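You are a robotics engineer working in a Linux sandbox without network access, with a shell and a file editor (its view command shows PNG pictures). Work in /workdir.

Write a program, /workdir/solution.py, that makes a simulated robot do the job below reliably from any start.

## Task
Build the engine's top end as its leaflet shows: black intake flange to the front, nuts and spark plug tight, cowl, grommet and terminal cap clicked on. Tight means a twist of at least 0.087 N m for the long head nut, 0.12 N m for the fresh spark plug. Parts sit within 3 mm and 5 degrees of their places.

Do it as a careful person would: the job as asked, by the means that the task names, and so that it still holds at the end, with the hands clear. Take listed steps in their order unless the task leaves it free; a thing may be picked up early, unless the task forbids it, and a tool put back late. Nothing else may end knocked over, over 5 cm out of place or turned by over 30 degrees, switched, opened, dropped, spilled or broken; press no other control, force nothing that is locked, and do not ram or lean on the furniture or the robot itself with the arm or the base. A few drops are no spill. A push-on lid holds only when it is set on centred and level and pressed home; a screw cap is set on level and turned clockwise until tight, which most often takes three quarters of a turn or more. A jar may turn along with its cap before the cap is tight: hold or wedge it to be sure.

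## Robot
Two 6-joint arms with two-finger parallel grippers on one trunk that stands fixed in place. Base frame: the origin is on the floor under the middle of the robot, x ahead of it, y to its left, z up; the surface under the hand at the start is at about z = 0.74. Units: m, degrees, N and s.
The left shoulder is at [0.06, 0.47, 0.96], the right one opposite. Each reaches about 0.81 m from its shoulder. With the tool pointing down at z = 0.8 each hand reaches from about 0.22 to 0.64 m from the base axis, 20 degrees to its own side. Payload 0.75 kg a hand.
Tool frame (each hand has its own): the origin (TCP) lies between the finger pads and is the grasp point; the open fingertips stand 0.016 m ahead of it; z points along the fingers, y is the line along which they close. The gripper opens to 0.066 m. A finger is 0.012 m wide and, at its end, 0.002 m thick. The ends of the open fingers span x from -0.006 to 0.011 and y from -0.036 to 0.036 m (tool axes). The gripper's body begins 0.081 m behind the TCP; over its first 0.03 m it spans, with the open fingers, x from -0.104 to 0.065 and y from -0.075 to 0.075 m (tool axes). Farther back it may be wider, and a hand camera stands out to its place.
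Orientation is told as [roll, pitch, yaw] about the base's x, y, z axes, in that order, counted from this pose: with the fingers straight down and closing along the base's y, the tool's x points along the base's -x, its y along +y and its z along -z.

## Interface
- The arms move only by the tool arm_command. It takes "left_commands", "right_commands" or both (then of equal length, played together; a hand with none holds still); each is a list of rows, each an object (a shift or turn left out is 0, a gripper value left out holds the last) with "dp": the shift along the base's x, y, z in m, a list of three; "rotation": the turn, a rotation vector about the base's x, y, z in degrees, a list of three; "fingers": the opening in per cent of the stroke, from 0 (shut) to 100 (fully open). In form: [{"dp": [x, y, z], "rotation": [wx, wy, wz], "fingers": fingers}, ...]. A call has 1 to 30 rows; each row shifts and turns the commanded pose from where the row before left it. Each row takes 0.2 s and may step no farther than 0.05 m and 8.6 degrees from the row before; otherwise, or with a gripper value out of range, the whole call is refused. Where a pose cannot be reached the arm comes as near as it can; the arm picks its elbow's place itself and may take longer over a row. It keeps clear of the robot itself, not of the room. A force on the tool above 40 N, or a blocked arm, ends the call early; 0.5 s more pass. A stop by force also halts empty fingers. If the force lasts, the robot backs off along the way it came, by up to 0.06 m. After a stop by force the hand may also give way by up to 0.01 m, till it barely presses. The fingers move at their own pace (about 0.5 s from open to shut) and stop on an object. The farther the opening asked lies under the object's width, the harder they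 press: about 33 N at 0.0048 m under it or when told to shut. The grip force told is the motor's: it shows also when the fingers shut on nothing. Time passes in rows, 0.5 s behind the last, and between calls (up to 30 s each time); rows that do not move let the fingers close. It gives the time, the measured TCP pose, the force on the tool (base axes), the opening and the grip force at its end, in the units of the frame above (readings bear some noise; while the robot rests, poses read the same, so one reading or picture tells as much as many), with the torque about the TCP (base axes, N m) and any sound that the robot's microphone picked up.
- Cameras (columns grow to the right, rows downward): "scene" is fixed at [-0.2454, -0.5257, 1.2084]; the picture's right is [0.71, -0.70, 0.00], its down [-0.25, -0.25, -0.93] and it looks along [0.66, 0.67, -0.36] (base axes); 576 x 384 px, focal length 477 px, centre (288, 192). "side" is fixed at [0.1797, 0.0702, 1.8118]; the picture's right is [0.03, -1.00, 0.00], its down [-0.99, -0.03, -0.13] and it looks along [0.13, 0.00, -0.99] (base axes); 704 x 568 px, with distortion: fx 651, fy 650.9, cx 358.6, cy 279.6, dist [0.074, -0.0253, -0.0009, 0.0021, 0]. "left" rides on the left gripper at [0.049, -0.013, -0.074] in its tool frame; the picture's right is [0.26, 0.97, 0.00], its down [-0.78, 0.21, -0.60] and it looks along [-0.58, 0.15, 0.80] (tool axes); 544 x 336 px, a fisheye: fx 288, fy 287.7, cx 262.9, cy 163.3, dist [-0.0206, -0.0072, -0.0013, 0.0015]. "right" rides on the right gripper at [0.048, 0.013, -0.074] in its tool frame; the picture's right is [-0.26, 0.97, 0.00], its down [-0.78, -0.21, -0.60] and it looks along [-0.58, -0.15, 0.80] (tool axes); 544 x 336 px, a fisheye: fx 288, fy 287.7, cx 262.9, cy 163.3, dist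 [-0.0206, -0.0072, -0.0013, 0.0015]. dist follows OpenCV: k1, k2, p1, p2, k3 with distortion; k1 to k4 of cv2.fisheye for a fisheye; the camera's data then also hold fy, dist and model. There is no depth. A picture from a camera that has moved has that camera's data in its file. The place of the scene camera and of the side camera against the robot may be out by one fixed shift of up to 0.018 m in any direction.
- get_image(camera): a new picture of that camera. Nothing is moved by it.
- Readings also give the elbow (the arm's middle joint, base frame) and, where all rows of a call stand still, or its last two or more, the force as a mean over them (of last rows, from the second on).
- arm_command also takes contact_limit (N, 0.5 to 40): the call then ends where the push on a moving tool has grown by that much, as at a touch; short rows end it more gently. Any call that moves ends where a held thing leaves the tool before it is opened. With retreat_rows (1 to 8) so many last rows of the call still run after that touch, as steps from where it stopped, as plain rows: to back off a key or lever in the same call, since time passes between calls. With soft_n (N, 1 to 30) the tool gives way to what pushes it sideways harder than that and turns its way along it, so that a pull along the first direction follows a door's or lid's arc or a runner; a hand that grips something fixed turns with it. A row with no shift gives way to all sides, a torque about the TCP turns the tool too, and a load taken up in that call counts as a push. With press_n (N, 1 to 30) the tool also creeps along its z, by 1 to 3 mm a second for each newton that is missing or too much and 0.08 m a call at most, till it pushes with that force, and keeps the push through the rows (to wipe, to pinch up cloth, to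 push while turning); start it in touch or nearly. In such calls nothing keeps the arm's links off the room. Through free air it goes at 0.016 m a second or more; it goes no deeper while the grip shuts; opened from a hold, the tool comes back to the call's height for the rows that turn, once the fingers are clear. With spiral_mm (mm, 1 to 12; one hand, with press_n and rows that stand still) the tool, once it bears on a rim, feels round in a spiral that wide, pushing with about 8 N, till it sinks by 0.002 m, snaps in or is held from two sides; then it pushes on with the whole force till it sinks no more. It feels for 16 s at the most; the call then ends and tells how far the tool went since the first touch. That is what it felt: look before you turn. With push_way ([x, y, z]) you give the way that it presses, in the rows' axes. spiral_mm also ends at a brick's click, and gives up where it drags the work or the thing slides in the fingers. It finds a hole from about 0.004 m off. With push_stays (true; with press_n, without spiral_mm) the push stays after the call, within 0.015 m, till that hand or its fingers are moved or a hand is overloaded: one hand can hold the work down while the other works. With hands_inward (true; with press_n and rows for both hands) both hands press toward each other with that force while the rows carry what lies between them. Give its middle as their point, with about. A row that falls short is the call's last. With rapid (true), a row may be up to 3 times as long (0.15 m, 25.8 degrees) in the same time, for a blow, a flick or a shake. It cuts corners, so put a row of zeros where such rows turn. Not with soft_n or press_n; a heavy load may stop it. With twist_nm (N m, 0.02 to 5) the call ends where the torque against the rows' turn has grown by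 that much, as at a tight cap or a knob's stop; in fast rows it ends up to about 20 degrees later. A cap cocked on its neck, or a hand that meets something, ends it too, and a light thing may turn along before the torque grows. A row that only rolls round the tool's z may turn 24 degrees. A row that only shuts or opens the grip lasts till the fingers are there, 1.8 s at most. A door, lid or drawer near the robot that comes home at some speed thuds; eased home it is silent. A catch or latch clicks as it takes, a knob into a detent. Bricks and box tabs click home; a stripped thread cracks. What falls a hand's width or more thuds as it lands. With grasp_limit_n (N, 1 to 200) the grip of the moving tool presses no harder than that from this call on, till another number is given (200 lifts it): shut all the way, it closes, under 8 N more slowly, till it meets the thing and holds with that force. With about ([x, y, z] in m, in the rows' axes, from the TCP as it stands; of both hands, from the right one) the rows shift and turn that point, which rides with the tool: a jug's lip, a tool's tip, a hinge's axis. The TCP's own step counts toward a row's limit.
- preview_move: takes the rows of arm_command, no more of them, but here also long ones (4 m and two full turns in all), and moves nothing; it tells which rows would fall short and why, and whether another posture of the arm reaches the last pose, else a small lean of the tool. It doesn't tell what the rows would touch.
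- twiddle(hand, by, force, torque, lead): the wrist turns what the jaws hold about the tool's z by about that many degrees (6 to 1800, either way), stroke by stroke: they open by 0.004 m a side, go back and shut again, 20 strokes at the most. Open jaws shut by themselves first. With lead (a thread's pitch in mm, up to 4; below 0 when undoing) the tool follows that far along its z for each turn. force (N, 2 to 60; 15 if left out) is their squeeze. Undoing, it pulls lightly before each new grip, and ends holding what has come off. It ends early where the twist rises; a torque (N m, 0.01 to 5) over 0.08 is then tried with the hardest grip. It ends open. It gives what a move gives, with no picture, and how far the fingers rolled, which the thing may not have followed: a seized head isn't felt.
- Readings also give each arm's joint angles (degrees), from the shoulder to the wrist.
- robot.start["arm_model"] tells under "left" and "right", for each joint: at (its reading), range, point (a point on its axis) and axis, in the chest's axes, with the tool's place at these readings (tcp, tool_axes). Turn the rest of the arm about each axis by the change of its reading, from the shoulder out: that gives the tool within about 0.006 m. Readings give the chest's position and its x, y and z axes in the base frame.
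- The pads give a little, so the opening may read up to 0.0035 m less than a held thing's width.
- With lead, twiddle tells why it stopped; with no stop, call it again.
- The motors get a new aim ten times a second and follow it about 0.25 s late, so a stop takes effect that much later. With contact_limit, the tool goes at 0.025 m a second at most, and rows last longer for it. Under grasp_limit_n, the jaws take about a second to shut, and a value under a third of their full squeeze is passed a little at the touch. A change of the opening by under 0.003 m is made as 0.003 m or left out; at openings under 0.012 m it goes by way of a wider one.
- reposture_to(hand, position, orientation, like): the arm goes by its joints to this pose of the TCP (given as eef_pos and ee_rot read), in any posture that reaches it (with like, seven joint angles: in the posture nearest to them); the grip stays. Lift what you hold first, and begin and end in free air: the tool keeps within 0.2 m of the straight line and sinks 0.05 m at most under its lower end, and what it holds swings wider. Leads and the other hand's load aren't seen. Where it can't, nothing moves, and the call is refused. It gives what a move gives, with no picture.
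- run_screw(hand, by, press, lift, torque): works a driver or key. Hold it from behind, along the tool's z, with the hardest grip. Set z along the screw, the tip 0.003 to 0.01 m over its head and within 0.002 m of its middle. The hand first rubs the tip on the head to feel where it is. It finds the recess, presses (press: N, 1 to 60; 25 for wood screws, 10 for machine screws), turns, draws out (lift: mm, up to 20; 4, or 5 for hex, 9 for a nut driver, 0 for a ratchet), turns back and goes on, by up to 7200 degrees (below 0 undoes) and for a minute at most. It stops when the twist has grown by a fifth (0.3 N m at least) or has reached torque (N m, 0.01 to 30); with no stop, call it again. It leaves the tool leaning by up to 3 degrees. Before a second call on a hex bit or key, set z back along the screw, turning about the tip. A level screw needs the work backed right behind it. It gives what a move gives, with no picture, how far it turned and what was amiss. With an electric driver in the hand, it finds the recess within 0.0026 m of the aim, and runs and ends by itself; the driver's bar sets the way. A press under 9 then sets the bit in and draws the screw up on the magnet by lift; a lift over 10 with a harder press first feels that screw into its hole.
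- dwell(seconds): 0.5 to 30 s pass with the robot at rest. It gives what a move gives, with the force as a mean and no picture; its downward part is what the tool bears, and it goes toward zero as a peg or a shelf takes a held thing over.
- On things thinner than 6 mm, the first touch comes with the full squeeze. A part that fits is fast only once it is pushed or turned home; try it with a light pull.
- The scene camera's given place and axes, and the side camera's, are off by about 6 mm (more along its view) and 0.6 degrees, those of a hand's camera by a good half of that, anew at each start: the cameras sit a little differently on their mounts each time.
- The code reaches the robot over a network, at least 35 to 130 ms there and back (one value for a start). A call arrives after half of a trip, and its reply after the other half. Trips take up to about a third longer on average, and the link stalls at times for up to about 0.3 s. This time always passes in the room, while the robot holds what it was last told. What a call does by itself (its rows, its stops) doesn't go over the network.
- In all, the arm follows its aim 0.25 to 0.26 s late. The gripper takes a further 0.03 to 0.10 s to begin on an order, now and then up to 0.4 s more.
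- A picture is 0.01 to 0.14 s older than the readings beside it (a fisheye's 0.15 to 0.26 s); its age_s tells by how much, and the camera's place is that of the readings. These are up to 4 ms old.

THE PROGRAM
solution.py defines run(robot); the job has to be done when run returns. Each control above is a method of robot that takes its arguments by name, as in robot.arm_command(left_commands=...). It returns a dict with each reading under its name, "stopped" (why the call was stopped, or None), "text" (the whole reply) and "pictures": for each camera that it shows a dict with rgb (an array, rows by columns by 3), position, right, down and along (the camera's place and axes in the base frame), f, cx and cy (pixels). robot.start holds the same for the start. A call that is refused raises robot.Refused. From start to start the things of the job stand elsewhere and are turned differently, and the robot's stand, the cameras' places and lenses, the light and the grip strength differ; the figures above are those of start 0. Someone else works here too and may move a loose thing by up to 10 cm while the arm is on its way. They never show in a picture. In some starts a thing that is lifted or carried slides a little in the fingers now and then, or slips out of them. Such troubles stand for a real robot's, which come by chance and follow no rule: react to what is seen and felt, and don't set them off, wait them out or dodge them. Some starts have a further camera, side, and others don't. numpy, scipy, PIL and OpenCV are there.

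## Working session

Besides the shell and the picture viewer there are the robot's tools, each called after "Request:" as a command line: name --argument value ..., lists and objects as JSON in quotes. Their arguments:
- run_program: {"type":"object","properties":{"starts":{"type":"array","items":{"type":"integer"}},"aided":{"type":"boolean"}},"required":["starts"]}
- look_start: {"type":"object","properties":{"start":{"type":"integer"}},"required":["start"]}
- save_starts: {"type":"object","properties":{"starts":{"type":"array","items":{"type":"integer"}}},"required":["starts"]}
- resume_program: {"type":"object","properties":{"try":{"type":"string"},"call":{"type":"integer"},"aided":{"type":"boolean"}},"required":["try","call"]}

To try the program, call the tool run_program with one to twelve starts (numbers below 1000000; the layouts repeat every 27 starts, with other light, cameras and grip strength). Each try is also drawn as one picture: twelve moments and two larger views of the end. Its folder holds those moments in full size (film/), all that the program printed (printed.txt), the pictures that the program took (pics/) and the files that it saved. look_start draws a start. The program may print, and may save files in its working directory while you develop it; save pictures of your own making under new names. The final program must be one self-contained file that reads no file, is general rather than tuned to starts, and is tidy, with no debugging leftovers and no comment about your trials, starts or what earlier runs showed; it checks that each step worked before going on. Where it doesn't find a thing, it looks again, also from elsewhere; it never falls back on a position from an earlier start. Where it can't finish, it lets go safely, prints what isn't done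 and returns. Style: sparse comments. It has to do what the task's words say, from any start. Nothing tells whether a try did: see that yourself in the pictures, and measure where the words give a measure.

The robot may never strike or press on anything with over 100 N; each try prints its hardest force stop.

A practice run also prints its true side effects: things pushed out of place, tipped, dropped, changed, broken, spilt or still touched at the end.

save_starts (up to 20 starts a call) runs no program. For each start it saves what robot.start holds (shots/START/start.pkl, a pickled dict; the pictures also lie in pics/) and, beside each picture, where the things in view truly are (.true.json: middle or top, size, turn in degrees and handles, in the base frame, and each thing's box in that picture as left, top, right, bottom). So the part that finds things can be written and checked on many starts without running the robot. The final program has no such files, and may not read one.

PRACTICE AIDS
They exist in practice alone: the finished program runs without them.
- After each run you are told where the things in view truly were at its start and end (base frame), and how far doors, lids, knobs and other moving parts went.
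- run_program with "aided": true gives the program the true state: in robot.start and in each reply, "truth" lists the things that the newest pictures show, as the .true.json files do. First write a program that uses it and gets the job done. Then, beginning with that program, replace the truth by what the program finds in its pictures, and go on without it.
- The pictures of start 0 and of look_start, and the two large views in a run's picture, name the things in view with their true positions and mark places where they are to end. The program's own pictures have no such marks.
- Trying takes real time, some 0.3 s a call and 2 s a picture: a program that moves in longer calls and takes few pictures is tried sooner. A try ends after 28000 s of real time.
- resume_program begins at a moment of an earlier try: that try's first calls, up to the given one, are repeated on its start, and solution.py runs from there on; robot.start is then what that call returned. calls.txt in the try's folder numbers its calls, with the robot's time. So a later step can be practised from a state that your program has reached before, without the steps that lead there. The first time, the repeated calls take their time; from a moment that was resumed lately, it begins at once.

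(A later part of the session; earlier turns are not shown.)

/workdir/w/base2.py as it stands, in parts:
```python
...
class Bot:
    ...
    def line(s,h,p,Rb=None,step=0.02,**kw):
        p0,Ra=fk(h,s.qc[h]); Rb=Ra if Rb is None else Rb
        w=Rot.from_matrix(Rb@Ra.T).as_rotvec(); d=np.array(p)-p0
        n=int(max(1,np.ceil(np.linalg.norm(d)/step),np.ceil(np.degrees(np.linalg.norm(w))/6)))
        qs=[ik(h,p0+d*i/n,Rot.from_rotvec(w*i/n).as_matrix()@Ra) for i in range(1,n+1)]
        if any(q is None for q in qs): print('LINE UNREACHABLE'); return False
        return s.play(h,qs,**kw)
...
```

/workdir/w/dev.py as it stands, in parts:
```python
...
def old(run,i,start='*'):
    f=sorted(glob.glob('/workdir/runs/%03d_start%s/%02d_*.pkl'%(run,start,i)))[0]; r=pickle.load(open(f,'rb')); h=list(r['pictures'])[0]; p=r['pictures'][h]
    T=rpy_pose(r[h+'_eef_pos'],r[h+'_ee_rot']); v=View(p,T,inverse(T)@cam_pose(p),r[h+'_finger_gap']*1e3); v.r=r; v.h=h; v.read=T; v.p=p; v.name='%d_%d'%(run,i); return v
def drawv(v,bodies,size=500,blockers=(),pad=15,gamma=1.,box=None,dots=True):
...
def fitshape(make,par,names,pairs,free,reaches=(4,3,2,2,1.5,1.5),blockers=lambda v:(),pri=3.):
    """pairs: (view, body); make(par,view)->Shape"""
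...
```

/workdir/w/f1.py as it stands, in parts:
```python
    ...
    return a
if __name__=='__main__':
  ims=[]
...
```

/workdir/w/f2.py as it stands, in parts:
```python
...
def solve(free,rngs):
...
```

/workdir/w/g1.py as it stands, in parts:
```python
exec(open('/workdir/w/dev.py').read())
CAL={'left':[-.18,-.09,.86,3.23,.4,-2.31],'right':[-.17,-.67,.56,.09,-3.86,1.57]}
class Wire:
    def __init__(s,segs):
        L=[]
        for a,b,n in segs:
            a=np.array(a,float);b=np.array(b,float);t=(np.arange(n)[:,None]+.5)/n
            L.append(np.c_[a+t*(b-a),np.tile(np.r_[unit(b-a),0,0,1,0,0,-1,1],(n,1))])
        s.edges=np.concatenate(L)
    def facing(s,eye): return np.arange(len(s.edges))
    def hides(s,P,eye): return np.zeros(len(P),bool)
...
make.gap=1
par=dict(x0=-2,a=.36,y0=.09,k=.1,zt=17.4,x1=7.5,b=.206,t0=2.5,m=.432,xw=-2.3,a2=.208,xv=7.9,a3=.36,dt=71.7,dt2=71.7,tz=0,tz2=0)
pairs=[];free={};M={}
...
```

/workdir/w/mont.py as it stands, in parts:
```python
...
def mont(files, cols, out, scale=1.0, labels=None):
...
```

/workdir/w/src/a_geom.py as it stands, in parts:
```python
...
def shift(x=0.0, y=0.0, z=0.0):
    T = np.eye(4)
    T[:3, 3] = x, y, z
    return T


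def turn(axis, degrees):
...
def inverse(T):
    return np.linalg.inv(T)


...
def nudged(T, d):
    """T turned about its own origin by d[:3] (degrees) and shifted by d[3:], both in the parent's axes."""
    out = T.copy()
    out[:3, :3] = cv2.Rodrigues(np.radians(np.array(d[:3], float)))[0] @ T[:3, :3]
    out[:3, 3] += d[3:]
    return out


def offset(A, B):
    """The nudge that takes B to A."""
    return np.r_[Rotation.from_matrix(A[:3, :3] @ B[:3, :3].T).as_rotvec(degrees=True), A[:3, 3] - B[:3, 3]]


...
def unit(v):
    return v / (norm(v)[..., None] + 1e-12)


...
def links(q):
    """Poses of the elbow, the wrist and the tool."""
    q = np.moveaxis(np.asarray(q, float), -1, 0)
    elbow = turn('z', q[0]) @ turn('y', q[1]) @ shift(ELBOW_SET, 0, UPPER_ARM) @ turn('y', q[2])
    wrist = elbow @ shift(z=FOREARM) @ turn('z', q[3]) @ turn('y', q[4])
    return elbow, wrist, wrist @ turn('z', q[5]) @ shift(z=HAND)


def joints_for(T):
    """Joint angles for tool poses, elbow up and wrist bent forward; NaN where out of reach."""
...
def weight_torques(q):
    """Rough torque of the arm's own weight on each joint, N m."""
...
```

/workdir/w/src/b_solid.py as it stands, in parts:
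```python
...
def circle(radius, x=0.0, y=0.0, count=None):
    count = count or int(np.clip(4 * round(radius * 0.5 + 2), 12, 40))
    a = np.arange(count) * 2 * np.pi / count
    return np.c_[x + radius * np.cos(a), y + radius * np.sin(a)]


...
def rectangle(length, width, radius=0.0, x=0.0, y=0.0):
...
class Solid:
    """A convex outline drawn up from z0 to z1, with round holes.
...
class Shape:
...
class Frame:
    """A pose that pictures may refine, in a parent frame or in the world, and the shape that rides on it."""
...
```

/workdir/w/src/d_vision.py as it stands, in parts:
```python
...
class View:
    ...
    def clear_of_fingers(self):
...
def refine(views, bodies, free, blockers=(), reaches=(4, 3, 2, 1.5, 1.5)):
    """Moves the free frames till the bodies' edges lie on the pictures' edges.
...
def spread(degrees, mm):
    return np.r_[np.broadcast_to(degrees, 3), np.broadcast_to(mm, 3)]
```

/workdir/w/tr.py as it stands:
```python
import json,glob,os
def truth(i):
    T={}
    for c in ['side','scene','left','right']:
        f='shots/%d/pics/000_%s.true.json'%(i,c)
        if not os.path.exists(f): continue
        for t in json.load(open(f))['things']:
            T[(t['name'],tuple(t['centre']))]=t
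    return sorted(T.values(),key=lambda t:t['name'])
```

View /workdir/w/m.png

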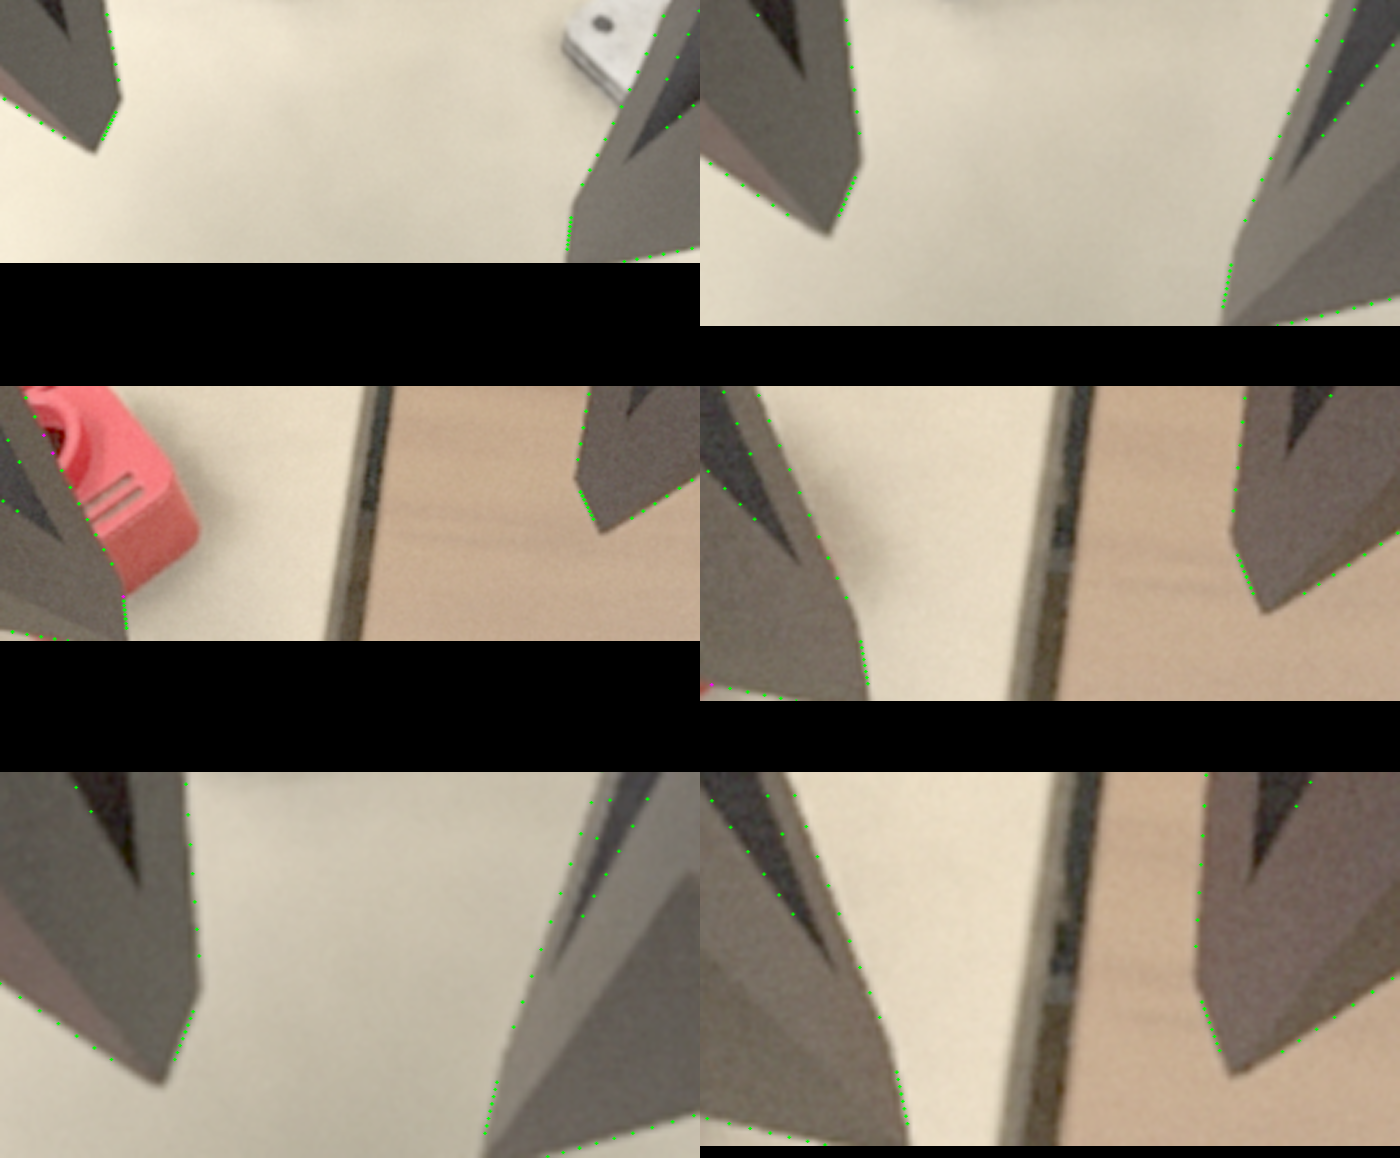

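```bash
cd /workdir/w; cat > g2.py <<'E'
exec(open('/workdir/w/dev.py').read())
src=open('/workdir/w/g1.py').read(); exec(src[src.index('class Wire'):src.index('par=dict')]); fmake=make
fpar={'x0': -2.232, 'a': 0.357, 'y0': 0.071, 'k': 0.101, 'zt': 17.536, 'x1': 7.214, 'b': 0.208, 't0': 2.787, 'm': 0.431, 'xw': -2.388, 'a2': 0.208, 'xv': 7.882, 'a3': 0.359, 'dt': 71.873, 'dt2': 71.824, 'tz': 0.0, 'tz2': 0}
D=pickle.load(open('/workdir/w/cal.pkl','rb'))
ST=[(20,20),(-20,20),(-20,-20),(20,-20)]
X=turn('y',90)
def make(p,v=None):
    S=[Solid(rectangle(p['pw'],p['ph'],x=p['px']),p['z0'],p['zpl'],pitch=4),
       Solid(rectangle(p['dx'],p['dy'],p['dr']),p['zd']-8,p['zd'],holes=[(0,0,p['rh'])],show='thc'),
       Solid(rectangle(56,60),5,74,show=''),
       rod(p['rp'],p['zd']-8,p['zp'],show='tsc'),
       rod(p['rf'],p['f0'],p['f1'],place=shift(z=p['zc'])@X,show='tbs',pitch=4),
       rod(17,-44,-28,place=shift(z=40)@X,show=''),rod(7,-60,-44,place=shift(z=40)@X,show=''),
       Solid(rectangle(44,96),5,13,show='')]
    S+=[rod(p['rs'],p['zd'],p['zt'],x=x,y=y,show='ts',pitch=3) for x,y in ST]
    S+=[rod(p['rb'],p['zpl'],p['zb'],x=p['px']+a*p['bx'],y=b*p['by'],show='tbs') for a in(1,-1) for b in (1,-1)]
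    return Shape(*S)
par=dict(pw=110,ph=130,px=10,z0=0,zpl=5,dx=56,dy=60,dr=6,zd=82,rh=18.3,rp=16.5,zp=110,rf=38,f0=32,f1=60,zc=40,rs=2.5,zt=155.3,rb=4.5,zb=8.5,bx=45,by=55)
eng=Frame(np.eye(4),make(par)); views={}
for (st,h),L in D.items():
    E=pickle.load(open('/workdir/runs/008_start%d/E.pkl'%st,'rb'))*1e3; W=shift(-E[0],-E[1],-740); vs=[]
    for i,d in enumerate(L):
        if d[1]<.62 or (i%2 and len(sys.argv)<2): continue
        v=old(8,int(d[0].split('/')[-1][:2]),st); v.W=W
        if not vs:
            cam=Frame(v.camera.local,parent=Frame(np.eye(4))); c0=v.camera; keep=v.clear.copy(); v.camera=cam; v.clear[3:-3,3:-3]=True; b=Frame(np.eye(4),fmake(fpar,v),cam.parent); m0=cam.local.copy()
            refine([v],[b],{cam:(m0,spread(2,4))},reaches=(25,20,15,10,8,6,4,3,2,1.5,1.5)); sup,_=refine([v],[b],{cam:(m0,spread(2,4))}); print(st,h,offset(cam.local,m0),list(sup.values())); v.camera=c0
        v.camera.local=cam.local; v.clear=v.clear_of_fingers()
        T=np.eye(4); T[:3,:3]=d[2]; T[:3,3]=d[3]; v.hand.local=W@T@inverse(cam.local); vs.append(v)
    views[st,h]=vs
allv=sum(views.values(),[])
if __name__=='__main__':
  free={v.hand:(v.hand.local.copy(),spread(2,5)) for v in allv}; pairs=[(v,eng) for v in allv]
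  fitshape(make,par,['rf','f0','f1','zc','rb','zb','bx','by'],pairs,{},(8,6,4,3))
  fitshape(make,par,[k for k in par if k not in('z0',)],pairs,free,(3,2,2,1.5,1.5))
  print({k:round(float(x),2) for k,x in par.items()})
  pickle.dump({k:[(v.read,v.hand.local,v.W,refine([v],[eng],{v.hand:(v.hand.local.copy(),spread(2,5))},reaches=(1.5,))[1]) for v in vs] for k,vs in views.items()},open('/workdir/w/cal2.pkl','wb'))
  mont([drawv(v,[eng],480) for v in allv[3::10][:12]],4,'/workdir/w/m.png')
E
time python g2.py
```

```text
0 left [ 0.04 -0.19 -0.27  3.57 -0.54 -2.15] [(np.float64(0.8881578947368421), 152)]
0 right [-0.3  -0.58 -0.09 -0.62 -4.21  1.78] [(np.float64(0.9210526315789473), 152)]
5 left [ 0.24 -0.19 -0.42  2.86  2.54 -5.82] [(np.float64(0.9013157894736842), 152)]
5 right [ 0.29 -0.5  -0.19  0.95 -0.13  3.1 ] [(np.float64(0.8355263157894737), 152)]
26 left [-0.52 -0.25  0.01  3.38 -2.16 -4.78] [(np.float64(0.8552631578947368), 152)]
26 right [-0.19 -0.27 -0.22  0.06 -1.4   5.65] [(np.float64(0.9013157894736842), 152)]
rf=39.41(0.04) f0=33.71(0.12) f1=59.92(0.06) zc=46.75(0.07) rb=4.55(0.02) zb=11.42(0.09) bx=45.79(0.03) by=55.58(0.03) | med 0.330 sup 0.74
pw=111.23(0.06) ph=131.28(0.05) px=9.82(0.03) zpl=4.77(0.08) dx=56.65(0.03) dy=60.57(0.03) dr=6.42(0.07) zd=81.32(0.07) rh=18.51(0.02) rp=16.79(0.01) zp=109.44(0.08) rf=39.47(0.03) f0=34.17(0.08) f1=61.02(0.04) zc=45.56(0.07) rs=2.48(0.00) zt=155.47(0.09) rb=4.85(0.02) zb=8.81(0.07) bx=46.06(0.02) by=56.06(0.02) | med 0.199 sup 0.81
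{'pw': 111.23, 'ph': 131.28, 'px': 9.82, 'z0': 0.0, 'zpl': 4.77, 'dx': 56.65, 'dy': 60.57, 'dr': 6.42, 'zd': 81.32, 'rh': 18.51, 'rp': 16.79, 'zp': 109.44, 'rf': 39.47, 'f0': 34.17, 'f1': 61.02, 'zc': 45.56, 'rs': 2.48, 'zt': 155.47, 'rb': 4.85, 'zb': 8.81, 'bx': 46.06, 'by': 56.06}
real	0m12.814s
user	0m15.484s
sys	0m1.183s
```

View /workdir/w/m.png

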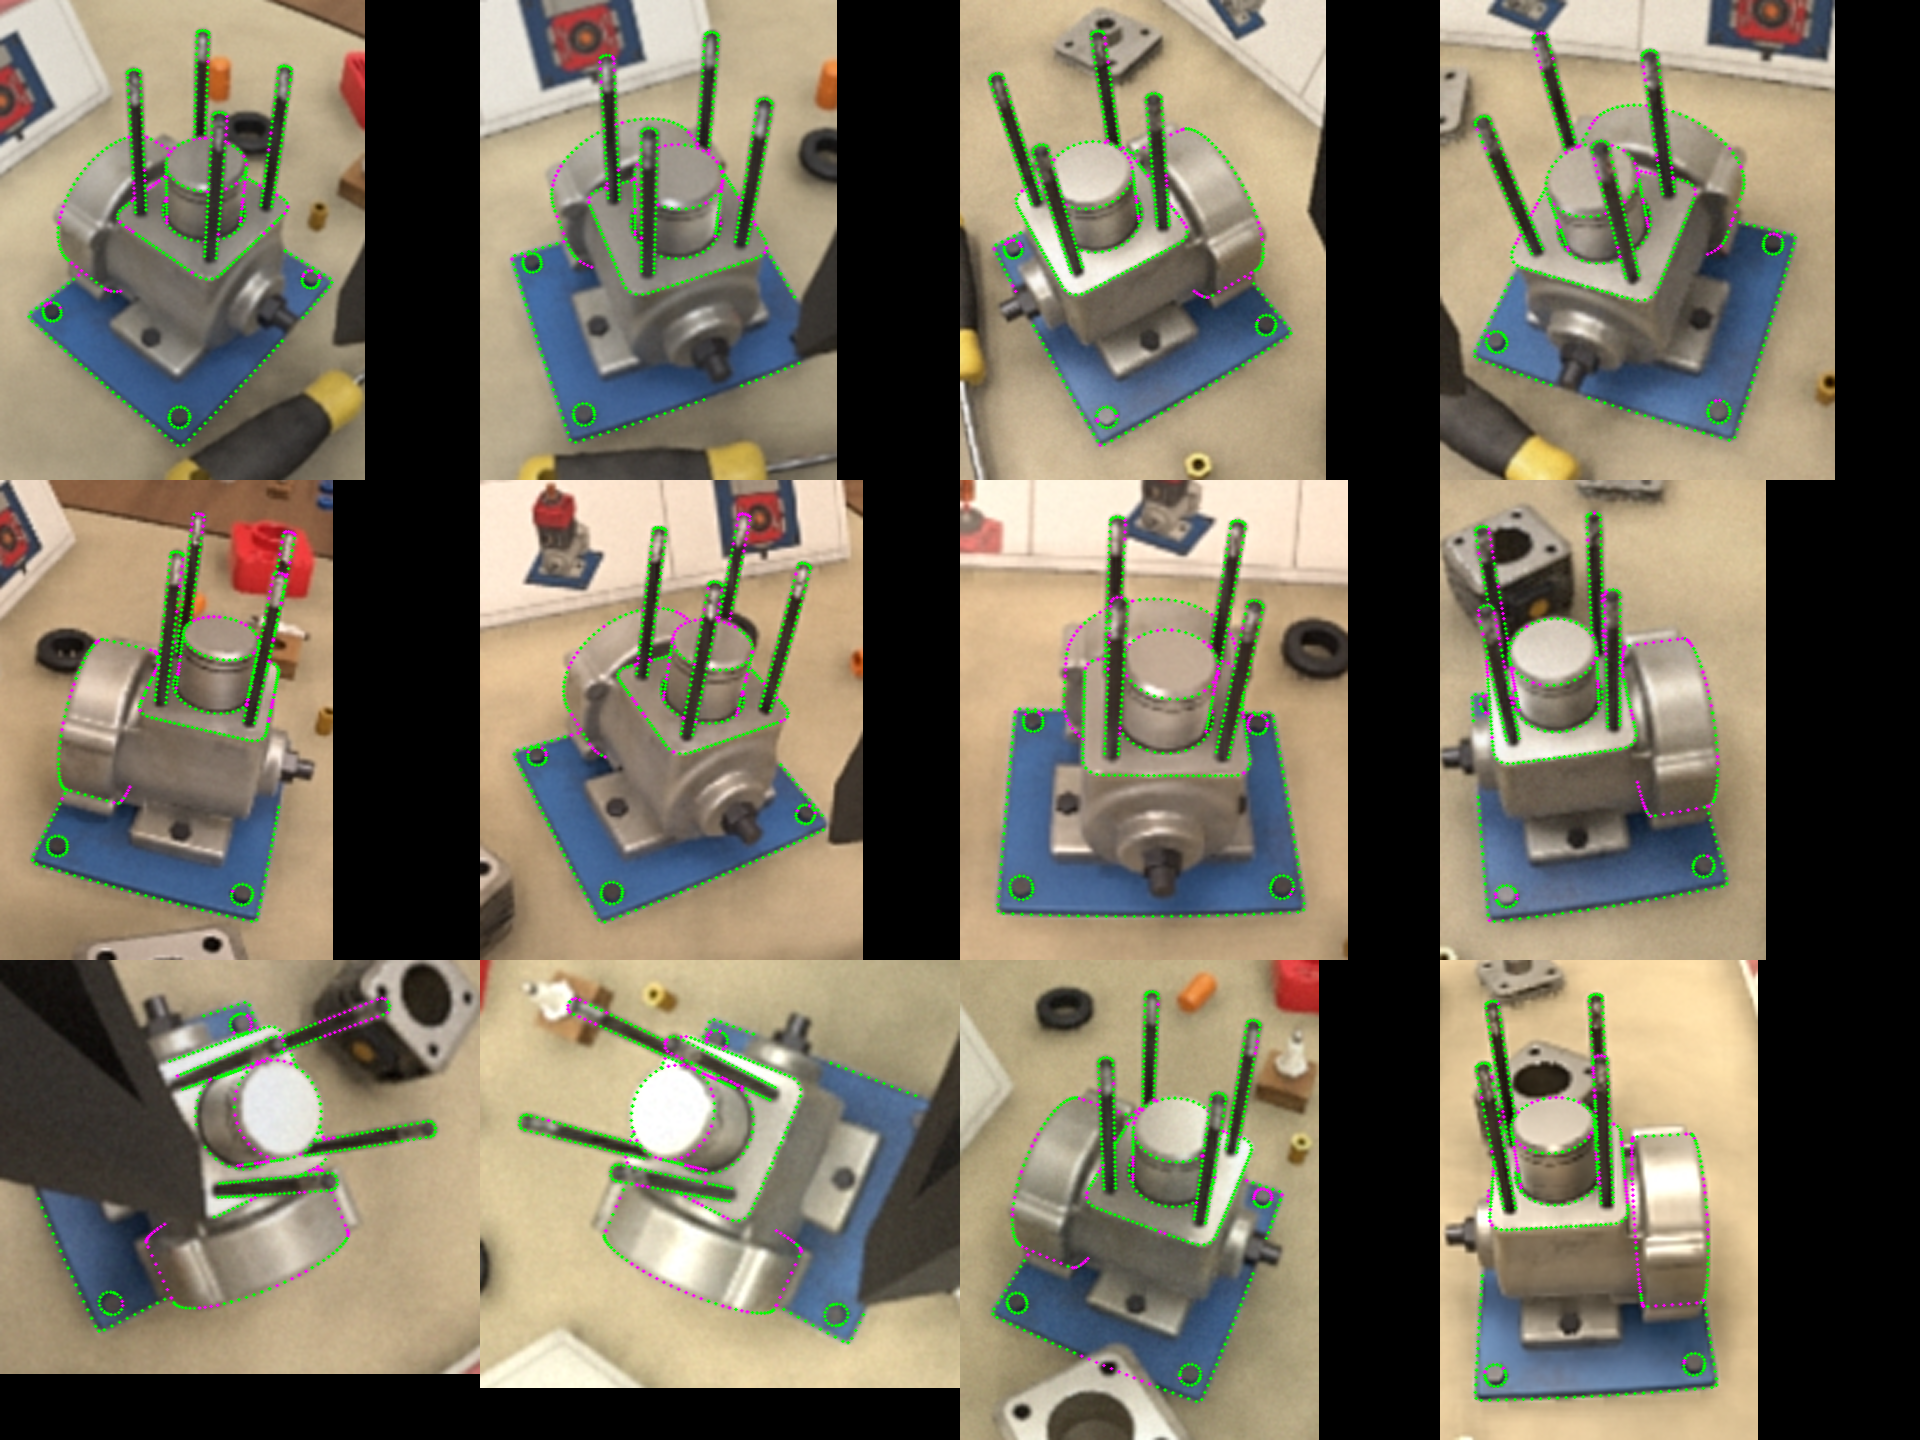

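```bash
cd /workdir/w; sed -i 's/ST=\[(20,20),(-20,20),(-20,-20),(20,-20)\]/ST=np.array([(1,1),(-1,1),(-1,-1),(1,-1)])*19.8/; s/^par=dict(pw=110.*/par=dict(pw=110,ph=130,px=9.8,z0=0,zpl=4.7,dx=56,dy=60,dr=6.3,zd=80.5,rh=18.3,rp=16.6,zp=108.3,rf=39,f0=33.8,f1=60.4,zc=45.1,rs=2.46,zt=153.9,rb=4.8,zb=8.7,bx=45.6,by=55.5)/; s/v.hand.local=W@T@inverse(cam.local)/T=W@T; T[:3,3]*=.99; v.hand.local=T@inverse(cam.local)/; s/^  fitshape(make,par,\[.rf.*//' g2.py; time python g2.py all | tail -2
cat > src/e_arm.py <<'E'


# ---------------------------------------------------------------- the arms

class Calibration:
    """Takes joint readings to the true pose of the fingers, learned from pictures of the engine."""
    SPREAD = np.r_[0.3, 0.3, 4, 60, 60, 4, 0.01, 3, 3, 3, 3, 3, 0.02, 0.15, 0.15, 0.8, 0.8, 0.02, 0.3, 0.3, 0.3, 0.6, 0.6, 0.6]

    def __init__(self, shoulder):
        self.shoulder, self.values, self.sights = shoulder, np.zeros(24), []

    def terms(self, values):
        return nudged(self.shoulder, values[:6]), values[6:12], values[12:18], nudged(np.eye(4), values[18:])

    def hand(self, q, values=None, torques=None):
        base, zero, flex, tool = self.terms(self.values if values is None else values)
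        return base @ links(q + zero + flex * (weight_torques(q) if torques is None else torques))[2] @ tool

    def joints(self, T):
        base, zero, flex, tool = self.terms(self.values)
        q = joints_for(inverse(base) @ T @ inverse(tool)) - zero
        return q - flex * weight_torques(q)

    def learn(self, q, T, information):
        slack = np.linalg.inv(information + np.diag(spread(10, 50.0) ** -2)) + np.diag(spread(0.1, 0.4) ** 2)
        self.sights.append((q, T, np.linalg.inv(np.linalg.cholesky(slack))))
        Q, seen, weights = map(np.array, zip(*self.sights))
        torques = weight_torques(Q)

        def misfit(values):
            miss = np.einsum('nij,nj->ni', weights, offset(seen, self.hand(Q, values, torques)))
            miss *= (1 + (miss ** 2).sum(1, keepdims=True) / 40) ** -0.25
            return np.r_[miss.ravel(), values / self.SPREAD]
        self.values = least_squares(misfit, self.values, x_scale=self.SPREAD, max_nfev=12).x
E
python - <<'E'
import re
s=open('/workdir/w/src/a_geom.py').read()
s=s.replace("""    return np.r_[Rotation.from_matrix(A[:3, :3] @ B[:3, :3].T).as_rotvec(degrees=True), A[:3, 3] - B[:3, 3]]""","""    rotation = Rotation.from_matrix(A[..., :3, :3] @ np.swapaxes(B[..., :3, :3], -1, -2))
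    return np.concatenate([rotation.as_rotvec(degrees=True), A[..., :3, 3] - B[..., :3, 3]], -1)""")
open('/workdir/w/src/a_geom.py','w').write(s)
E
cat > g3.py <<'E'
exec(open('/workdir/w/dev.py').read())
D=pickle.load(open('/workdir/w/cal2.pkl','rb'))
SH={'left':shift(60,470,960),'right':shift(60,-470,960)}
Calibration.SPREAD[18:]*=3
for (st,h),L in D.items():
    c=Calibration(L[0][2]@SH[h]); Q=[joints_for(inverse(SH[h])@l[0]) for l in L]; t=time.time(); pre=[]
    for k in np.random.RandomState(0).permutation(len(L)):
        q,l=Q[k],L[k]; pre.append(offset(l[1],c.hand(q))); c.learn(q,l[1],l[3])
    r=np.array([offset(l[1],c.hand(q)) for q,l in zip(Q,L)]); pre=np.array(pre)
    print(st,h,len(L),'res',r.std(0),'pred after 10',pre[10:].std(0),'%.1fs'%(time.time()-t)); print('   ',c.values[:6],c.values[6:12],c.values[12:18],c.values[18:])
E
python g3.py
```

```text
pw=110.10(0.04) ph=129.93(0.04) px=9.73(0.02) zpl=4.72(0.06) dx=56.04(0.02) dy=59.94(0.02) dr=6.32(0.05) zd=80.51(0.05) rh=18.34(0.01) rp=16.63(0.01) zp=108.35(0.06) rf=39.00(0.02) f0=34.00(0.06) f1=60.60(0.03) zc=45.01(0.05) rs=2.45(0.00) zt=153.90(0.07) rb=4.81(0.01) zb=8.75(0.05) bx=45.59(0.02) by=55.49(0.02) | med 0.197 sup 0.81
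{'pw': 110.1, 'ph': 129.93, 'px': 9.73, 'z0': 0.0, 'zpl': 4.72, 'dx': 56.04, 'dy': 59.94, 'dr': 6.32, 'zd': 80.51, 'rh': 18.34, 'rp': 16.63, 'zp': 108.35, 'rf': 39.0, 'f0': 34.0, 'f1': 60.6, 'zc': 45.01, 'rs': 2.45, 'zt': 153.9, 'rb': 4.81, 'zb': 8.75, 'bx': 45.59, 'by': 55.49}
0 left 43 res [0.13 0.1  0.09 0.42 0.57 0.32] pred after 10 [0.15 0.12 0.09 0.48 0.64 0.41] 1.1s
    [ 0.39  0.15 -1.17  3.84 -3.92 -1.7 ] [-0.   -0.33 -0.12  3.76  1.12  2.76] [ 0.    0.02  0.04  0.21  0.07 -0.  ] [-0.06  0.23  0.25 -0.7   0.32  0.01]
0 right 44 res [0.12 0.09 0.07 0.39 0.37 0.55] pred after 10 [0.11 0.08 0.08 0.41 0.41 0.55] 1.1s
    [-0.26 -0.11 -0.75  3.68 -2.53 -1.79] [-0.   -0.24 -0.21  2.9   0.85 -1.04] [ 0.    0.01  0.05 -0.05 -0.03 -0.  ] [-0.09  0.33 -0.09 -0.72 -0.12  0.36]
5 left 44 res [0.1  0.08 0.09 0.33 0.33 0.4 ] pred after 10 [0.1  0.08 0.07 0.3  0.35 0.45] 1.1s
    [ 0.13 -0.12  0.19  1.23 -1.09 -2.11] [ 0.   -0.52  0.48 -0.37 -0.1   0.67] [ 0.    0.03  0.01 -0.04  0.18 -0.  ] [-0.01  0.35  0.06 -0.66  0.36  0.72]
5 right 44 res [0.08 0.12 0.08 0.3  0.44 0.91] pred after 10 [0.08 0.11 0.09 0.39 0.53 0.72] 1.3s
    [-0.13  0.49 -0.31 -7.62  1.54 -2.67] [-0.   -0.77 -1.01  0.51 -2.1   1.91] [ 0.    0.02  0.29 -0.15 -0.2  -0.  ] [-0.02  0.25  0.17 -0.74 -0.05  0.16]
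26 left 42 res [0.11 0.14 0.07 0.35 0.29 0.57] pred after 10 [0.1  0.09 0.07 0.41 0.27 0.5 ] 1.1s
    [-0.22 -0.04  2.51  3.52  2.81 -2.81] [ 0.   -0.06 -0.91 -6.87  2.14 -0.55] [-0.    0.03  0.13  0.12  0.03  0.  ] [ 0.04  0.26 -0.05 -0.49  0.72 -0.1 ]
26 right 44 res [0.11 0.07 0.07 0.34 0.42 0.53] pred after 10 [0.11 0.08 0.08 0.42 0.44 0.62] 1.1s
    [-0.36  0.14  1.06  2.83  3.64 -1.99] [ 0.   -0.68 -0.13 -3.39  0.79 -1.33] [-0.    0.04  0.05  0.06  0.24 -0.  ] [-0.03  0.45 -0.12 -0.99 -0.07  1.27]
real	0m17.553s
user	0m24.530s
sys	0m1.715s
```

```bash
cd /workdir/w; cat > g4.py <<'E'
exec(open('/workdir/w/dev.py').read())
# side-camera geometry of platform, leaflet, table (start 0)
import json
j=json.load(open('/workdir/start0/pics/000_side.json')); print(j)
j2=json.load(open('/workdir/start0/pics/000_scene.json')); print(j2)
def ray(j,u,v):
    K=np.array([[j['f'],0,j['cx']],[0,j.get('fy',j['f']),j['cy']],[0,0,1.]]); x=cv2.undistortPoints(np.array([[[u,v]]],float),K,np.array(j.get('dist',[0]*5),float))[0,0]
    return np.array(j['position'])*1e3,unit(np.c_[j['right'],j['down'],j['along']]@[*x,1])
def onz(j,u,v,z): o,d=ray(j,u,v); return o+d*(z-o[2])/d[2]
def tri(a,b):
    A=sum(np.eye(3)-np.outer(d,d) for o,d in (a,b)); return np.linalg.solve(A,sum((np.eye(3)-np.outer(d,d))@o for o,d in(a,b)))
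for n,p in dict(leafBL=(201,111),leafBR=(452,102),tableFR=(591,352),tableFL=(140,340),leaf2BR=(107,106),eng=(384,190)).items(): print(n,onz(j,*p,740))
for z in (740,790,830): print('plat',onz(j,150,359,z),onz(j,680,365,z),'scene',onz(j2,110,197,z),onz(j2,385,380,z))
E
python g4.py; cd ..; python - <<'E'
import sys; sys.path.insert(0,'w')
from mont import *
import cv2
mont([cv2.imread('shots/%d/pics/000_scene.png'%i) for i in (1,4,9,12,17,20)],3,'w/m.png',1.1)
E
```

```text
{'position': [0.1797, 0.0702, 1.8118], 'right': [0.0272, -0.9996, 0.0], 'down': [-0.991, -0.027, -0.1313], 'along': [0.1313, 0.0036, -0.9913], 'f': 651.0, 'cx': 358.6, 'cy': 279.6, 'fy': 650.9, 'dist': [0.074, -0.0253, -0.0009, 0.0021, 0], 'model': 'radial', 'age_s': 0.045}
{'position': [-0.2454, -0.5257, 1.2084], 'right': [0.7124, -0.7017, 0.0], 'down': [-0.2507, -0.2545, -0.934], 'along': [0.6555, 0.6654, -0.3572], 'f': 476.9, 'cx': 288.0, 'cy': 192.0, 'age_s': 0.096}
leafBL [604.19 350.93 740.  ]
leafBR [632.07 -76.93 740.  ]
tableFR [ 213.52 -305.    740.  ]
tableFL [212.59 427.71 740.  ]
leaf2BR [607.05 509.65 740.  ]
eng [475.38  35.43 740.  ]
plat [182.31 409.37 740.  ] [ 197.37 -444.07  740.  ] scene [248.5  654.43 740.  ] [ 207.62 -252.98  740.  ]
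plat [182.19 393.55 790.  ] [ 196.55 -420.08  790.  ] scene [195.78 528.46 790.  ] [ 159.26 -282.09  790.  ]
plat [182.09 380.89 830.  ] [ 195.89 -400.89  830.  ] scene [153.6  427.68 830.  ] [ 120.57 -305.38  830.  ]
```

View /workdir/w/m.png

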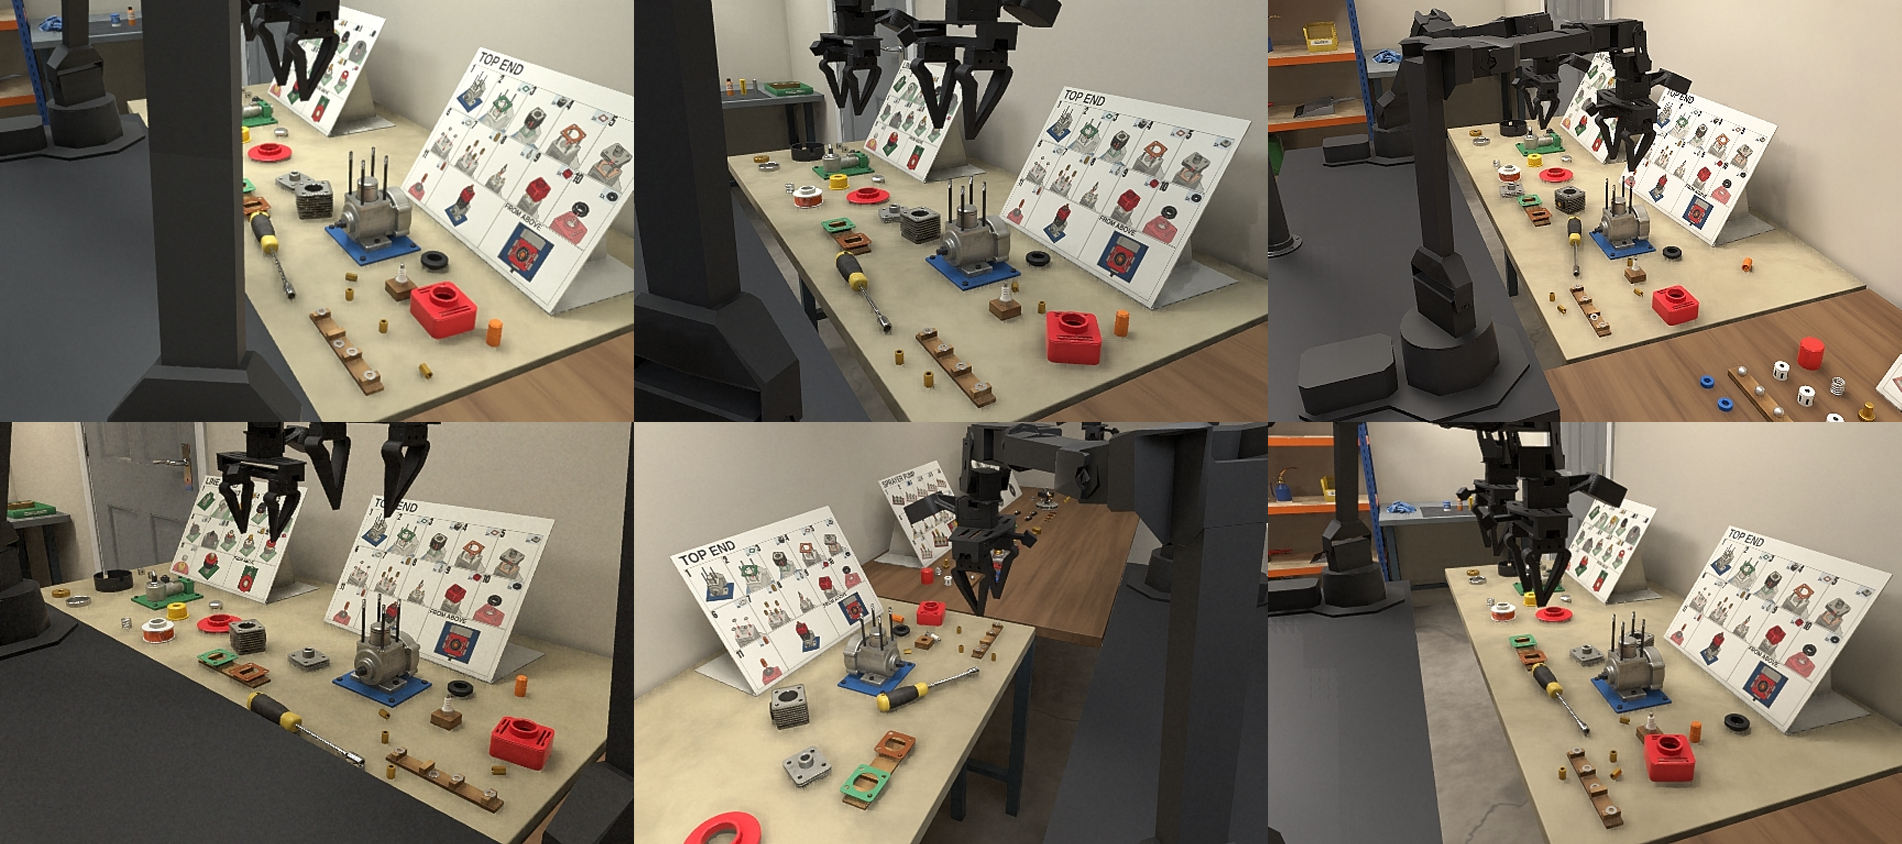

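```bash
cd /workdir; cat > w/g5.py <<'E'
import sys; sys.path.insert(0,'w')
from tr import truth
import numpy as np, cv2
LAY={0:(0,0),1:(0,0),3:(0,0),21:(0,0),5:(0,-50),6:(0,-50),23:(0,-50),15:(0,50),26:(0,50),11:(0,100),8:(50,0),10:(50,0),12:(50,0),13:(50,0),19:(50,0),25:(50,0),4:(50,-50),16:(50,-50),18:(50,-50),22:(50,-50),9:(50,-100),24:(50,100),20:(100,0),2:(100,-50),7:(100,-100),14:(100,50),17:(150,0)}
if __name__=='__main__':
    a=np.full((900,1700,3),255,np.uint8); col={'base gasket':(0,160,0),'cylinder barrel':(0,0,0),'copper head gasket':(0,100,200),'cylinder head':(150,150,150),'head washer':(255,0,0),'long head nut':(0,200,220),'fresh spark plug':(200,0,200),'red cowl':(0,0,255),'cowl grommet':(90,50,0),'terminal cap':(0,140,255)}
    f=lambda x,y:(int(950-y*1.8),int(450-x*1.8))
    for k in range(-400,600,100): cv2.line(a,f(k,-600),f(k,600),(220,)*3); cv2.line(a,f(-600,k),f(600,k),(220,)*3)
    cv2.rectangle(a,f(-45,-65),f(65,65),(200,100,0),2)
    for s in range(27):
        T=truth(s); miss=16-len(T)
        for t in T:
            p=np.array(t['centre'])*1e3-[440+LAY[s][0],30+LAY[s][1],740]; c=col[t['name']]
            cv2.circle(a,f(*p[:2]),5,c,-1 if t.get('tilt',0)<10 else 1); cv2.putText(a,str(s),(f(*p[:2])[0]+5,f(*p[:2])[1]),0,.35,c)
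            if t['name'] in('base gasket','copper head gasket','cylinder barrel','cylinder head','red cowl','cowl grommet') and t.get('tilt',0)>3: print(s,t['name'],t['tilt'],p)
    cv2.imwrite('w/m.png',a); print(T[0])
E
python w/g5.py
```

```text
2 base gasket 14 [-130.  261.   15.]
{'name': 'base gasket', 'centre': [0.305, 0.35, 0.756], 'size': [0.06, 0.056, 0.002], 'yaw': -90.0, 'tilt': 0, 'foot_top_z': [0.755, 0.756], 'box': [493, -16, 541, 44]}
```

View /workdir/w/m.png

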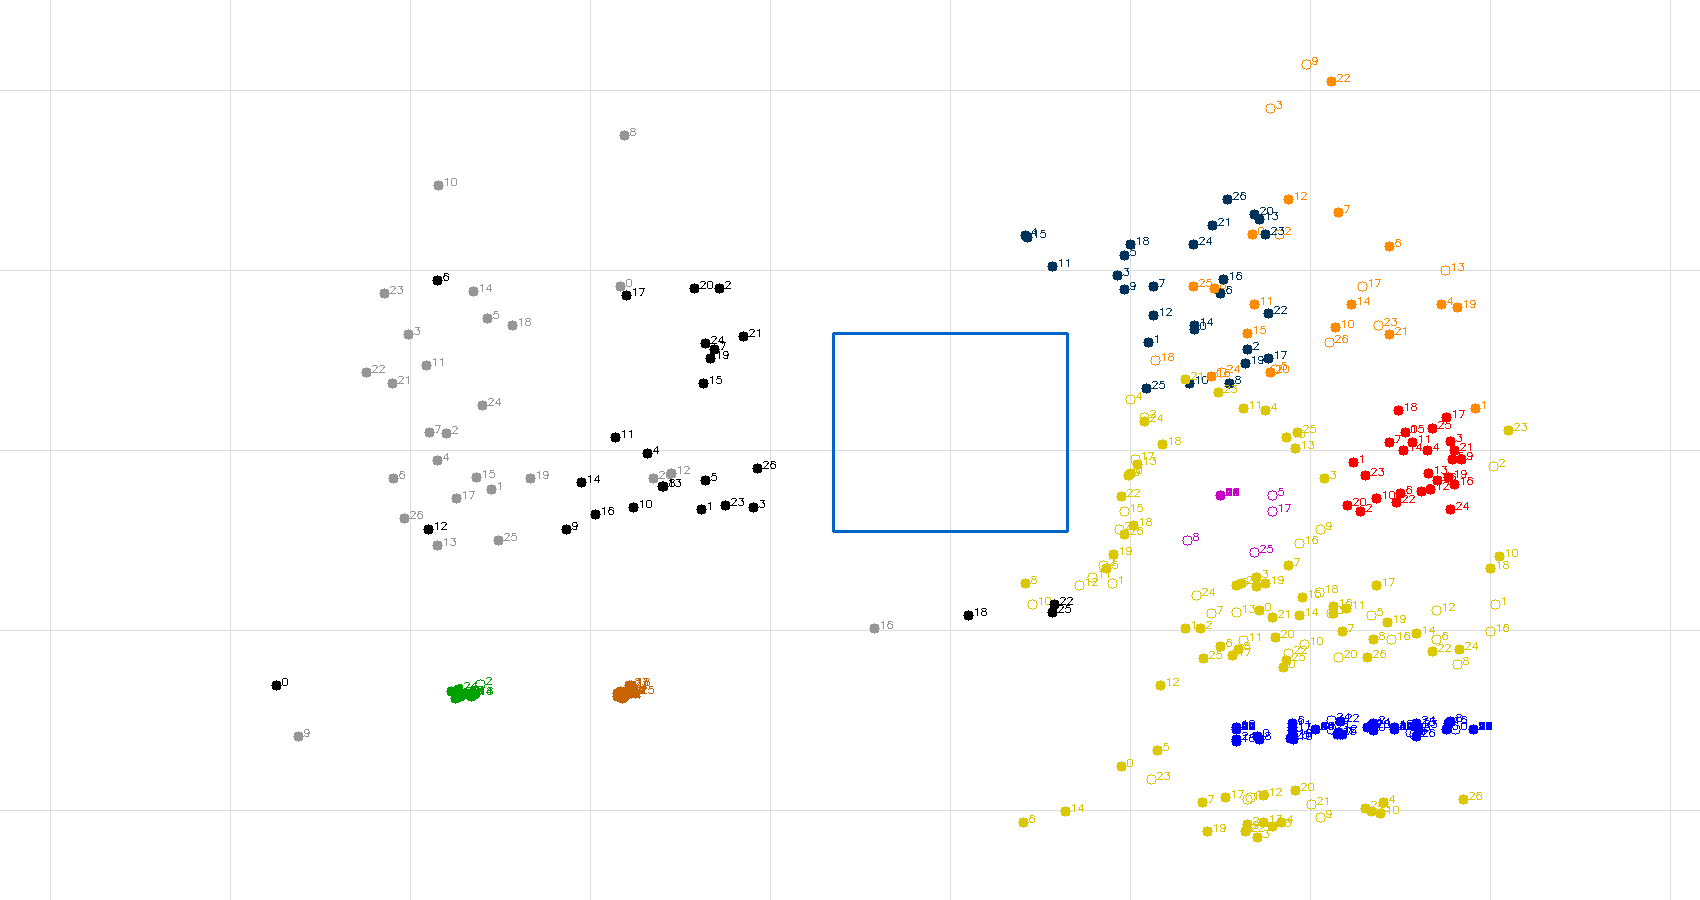

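```bash
cd /workdir; cat > w/g6.py <<'E'
import sys,json; sys.path.insert(0,'w')
from g5 import LAY
import numpy as np, cv2
from mont import mont
ims=[]
for s in range(27):
    j=json.load(open('shots/%d/pics/000_side.json'%s)); a=cv2.imread('shots/%d/pics/000_side.png'%s)
    Y,X=np.meshgrid(np.arange(620,-420,-2.5),np.arange(380,-280,-2.5))
    P=np.stack([X+440+LAY[s][0],Y+30+LAY[s][1],0*X+740],-1)-np.array(j['position'])*1e3
    C=P@np.c_[j['right'],j['down'],j['along']]
    K=np.array([[j['f'],0,j['cx']],[0,j.get('fy',j['f']),j['cy']],[0,0,1.]])
    uv=cv2.projectPoints(C.reshape(-1,3),np.zeros(3),np.zeros(3),K,np.array(j.get('dist',[0]*5),float))[0].reshape(*X.shape,2).astype(np.float32)
    b=cv2.remap(a,uv[...,0],uv[...,1],cv2.INTER_LINEAR); cv2.line(b,(0,88),(416,88),(0,255,0)); ims.append(b)
mont(ims[:25],5,'w/m.png',1,list(range(27)))
E
python w/g6.py
```

```text
(no output)
```

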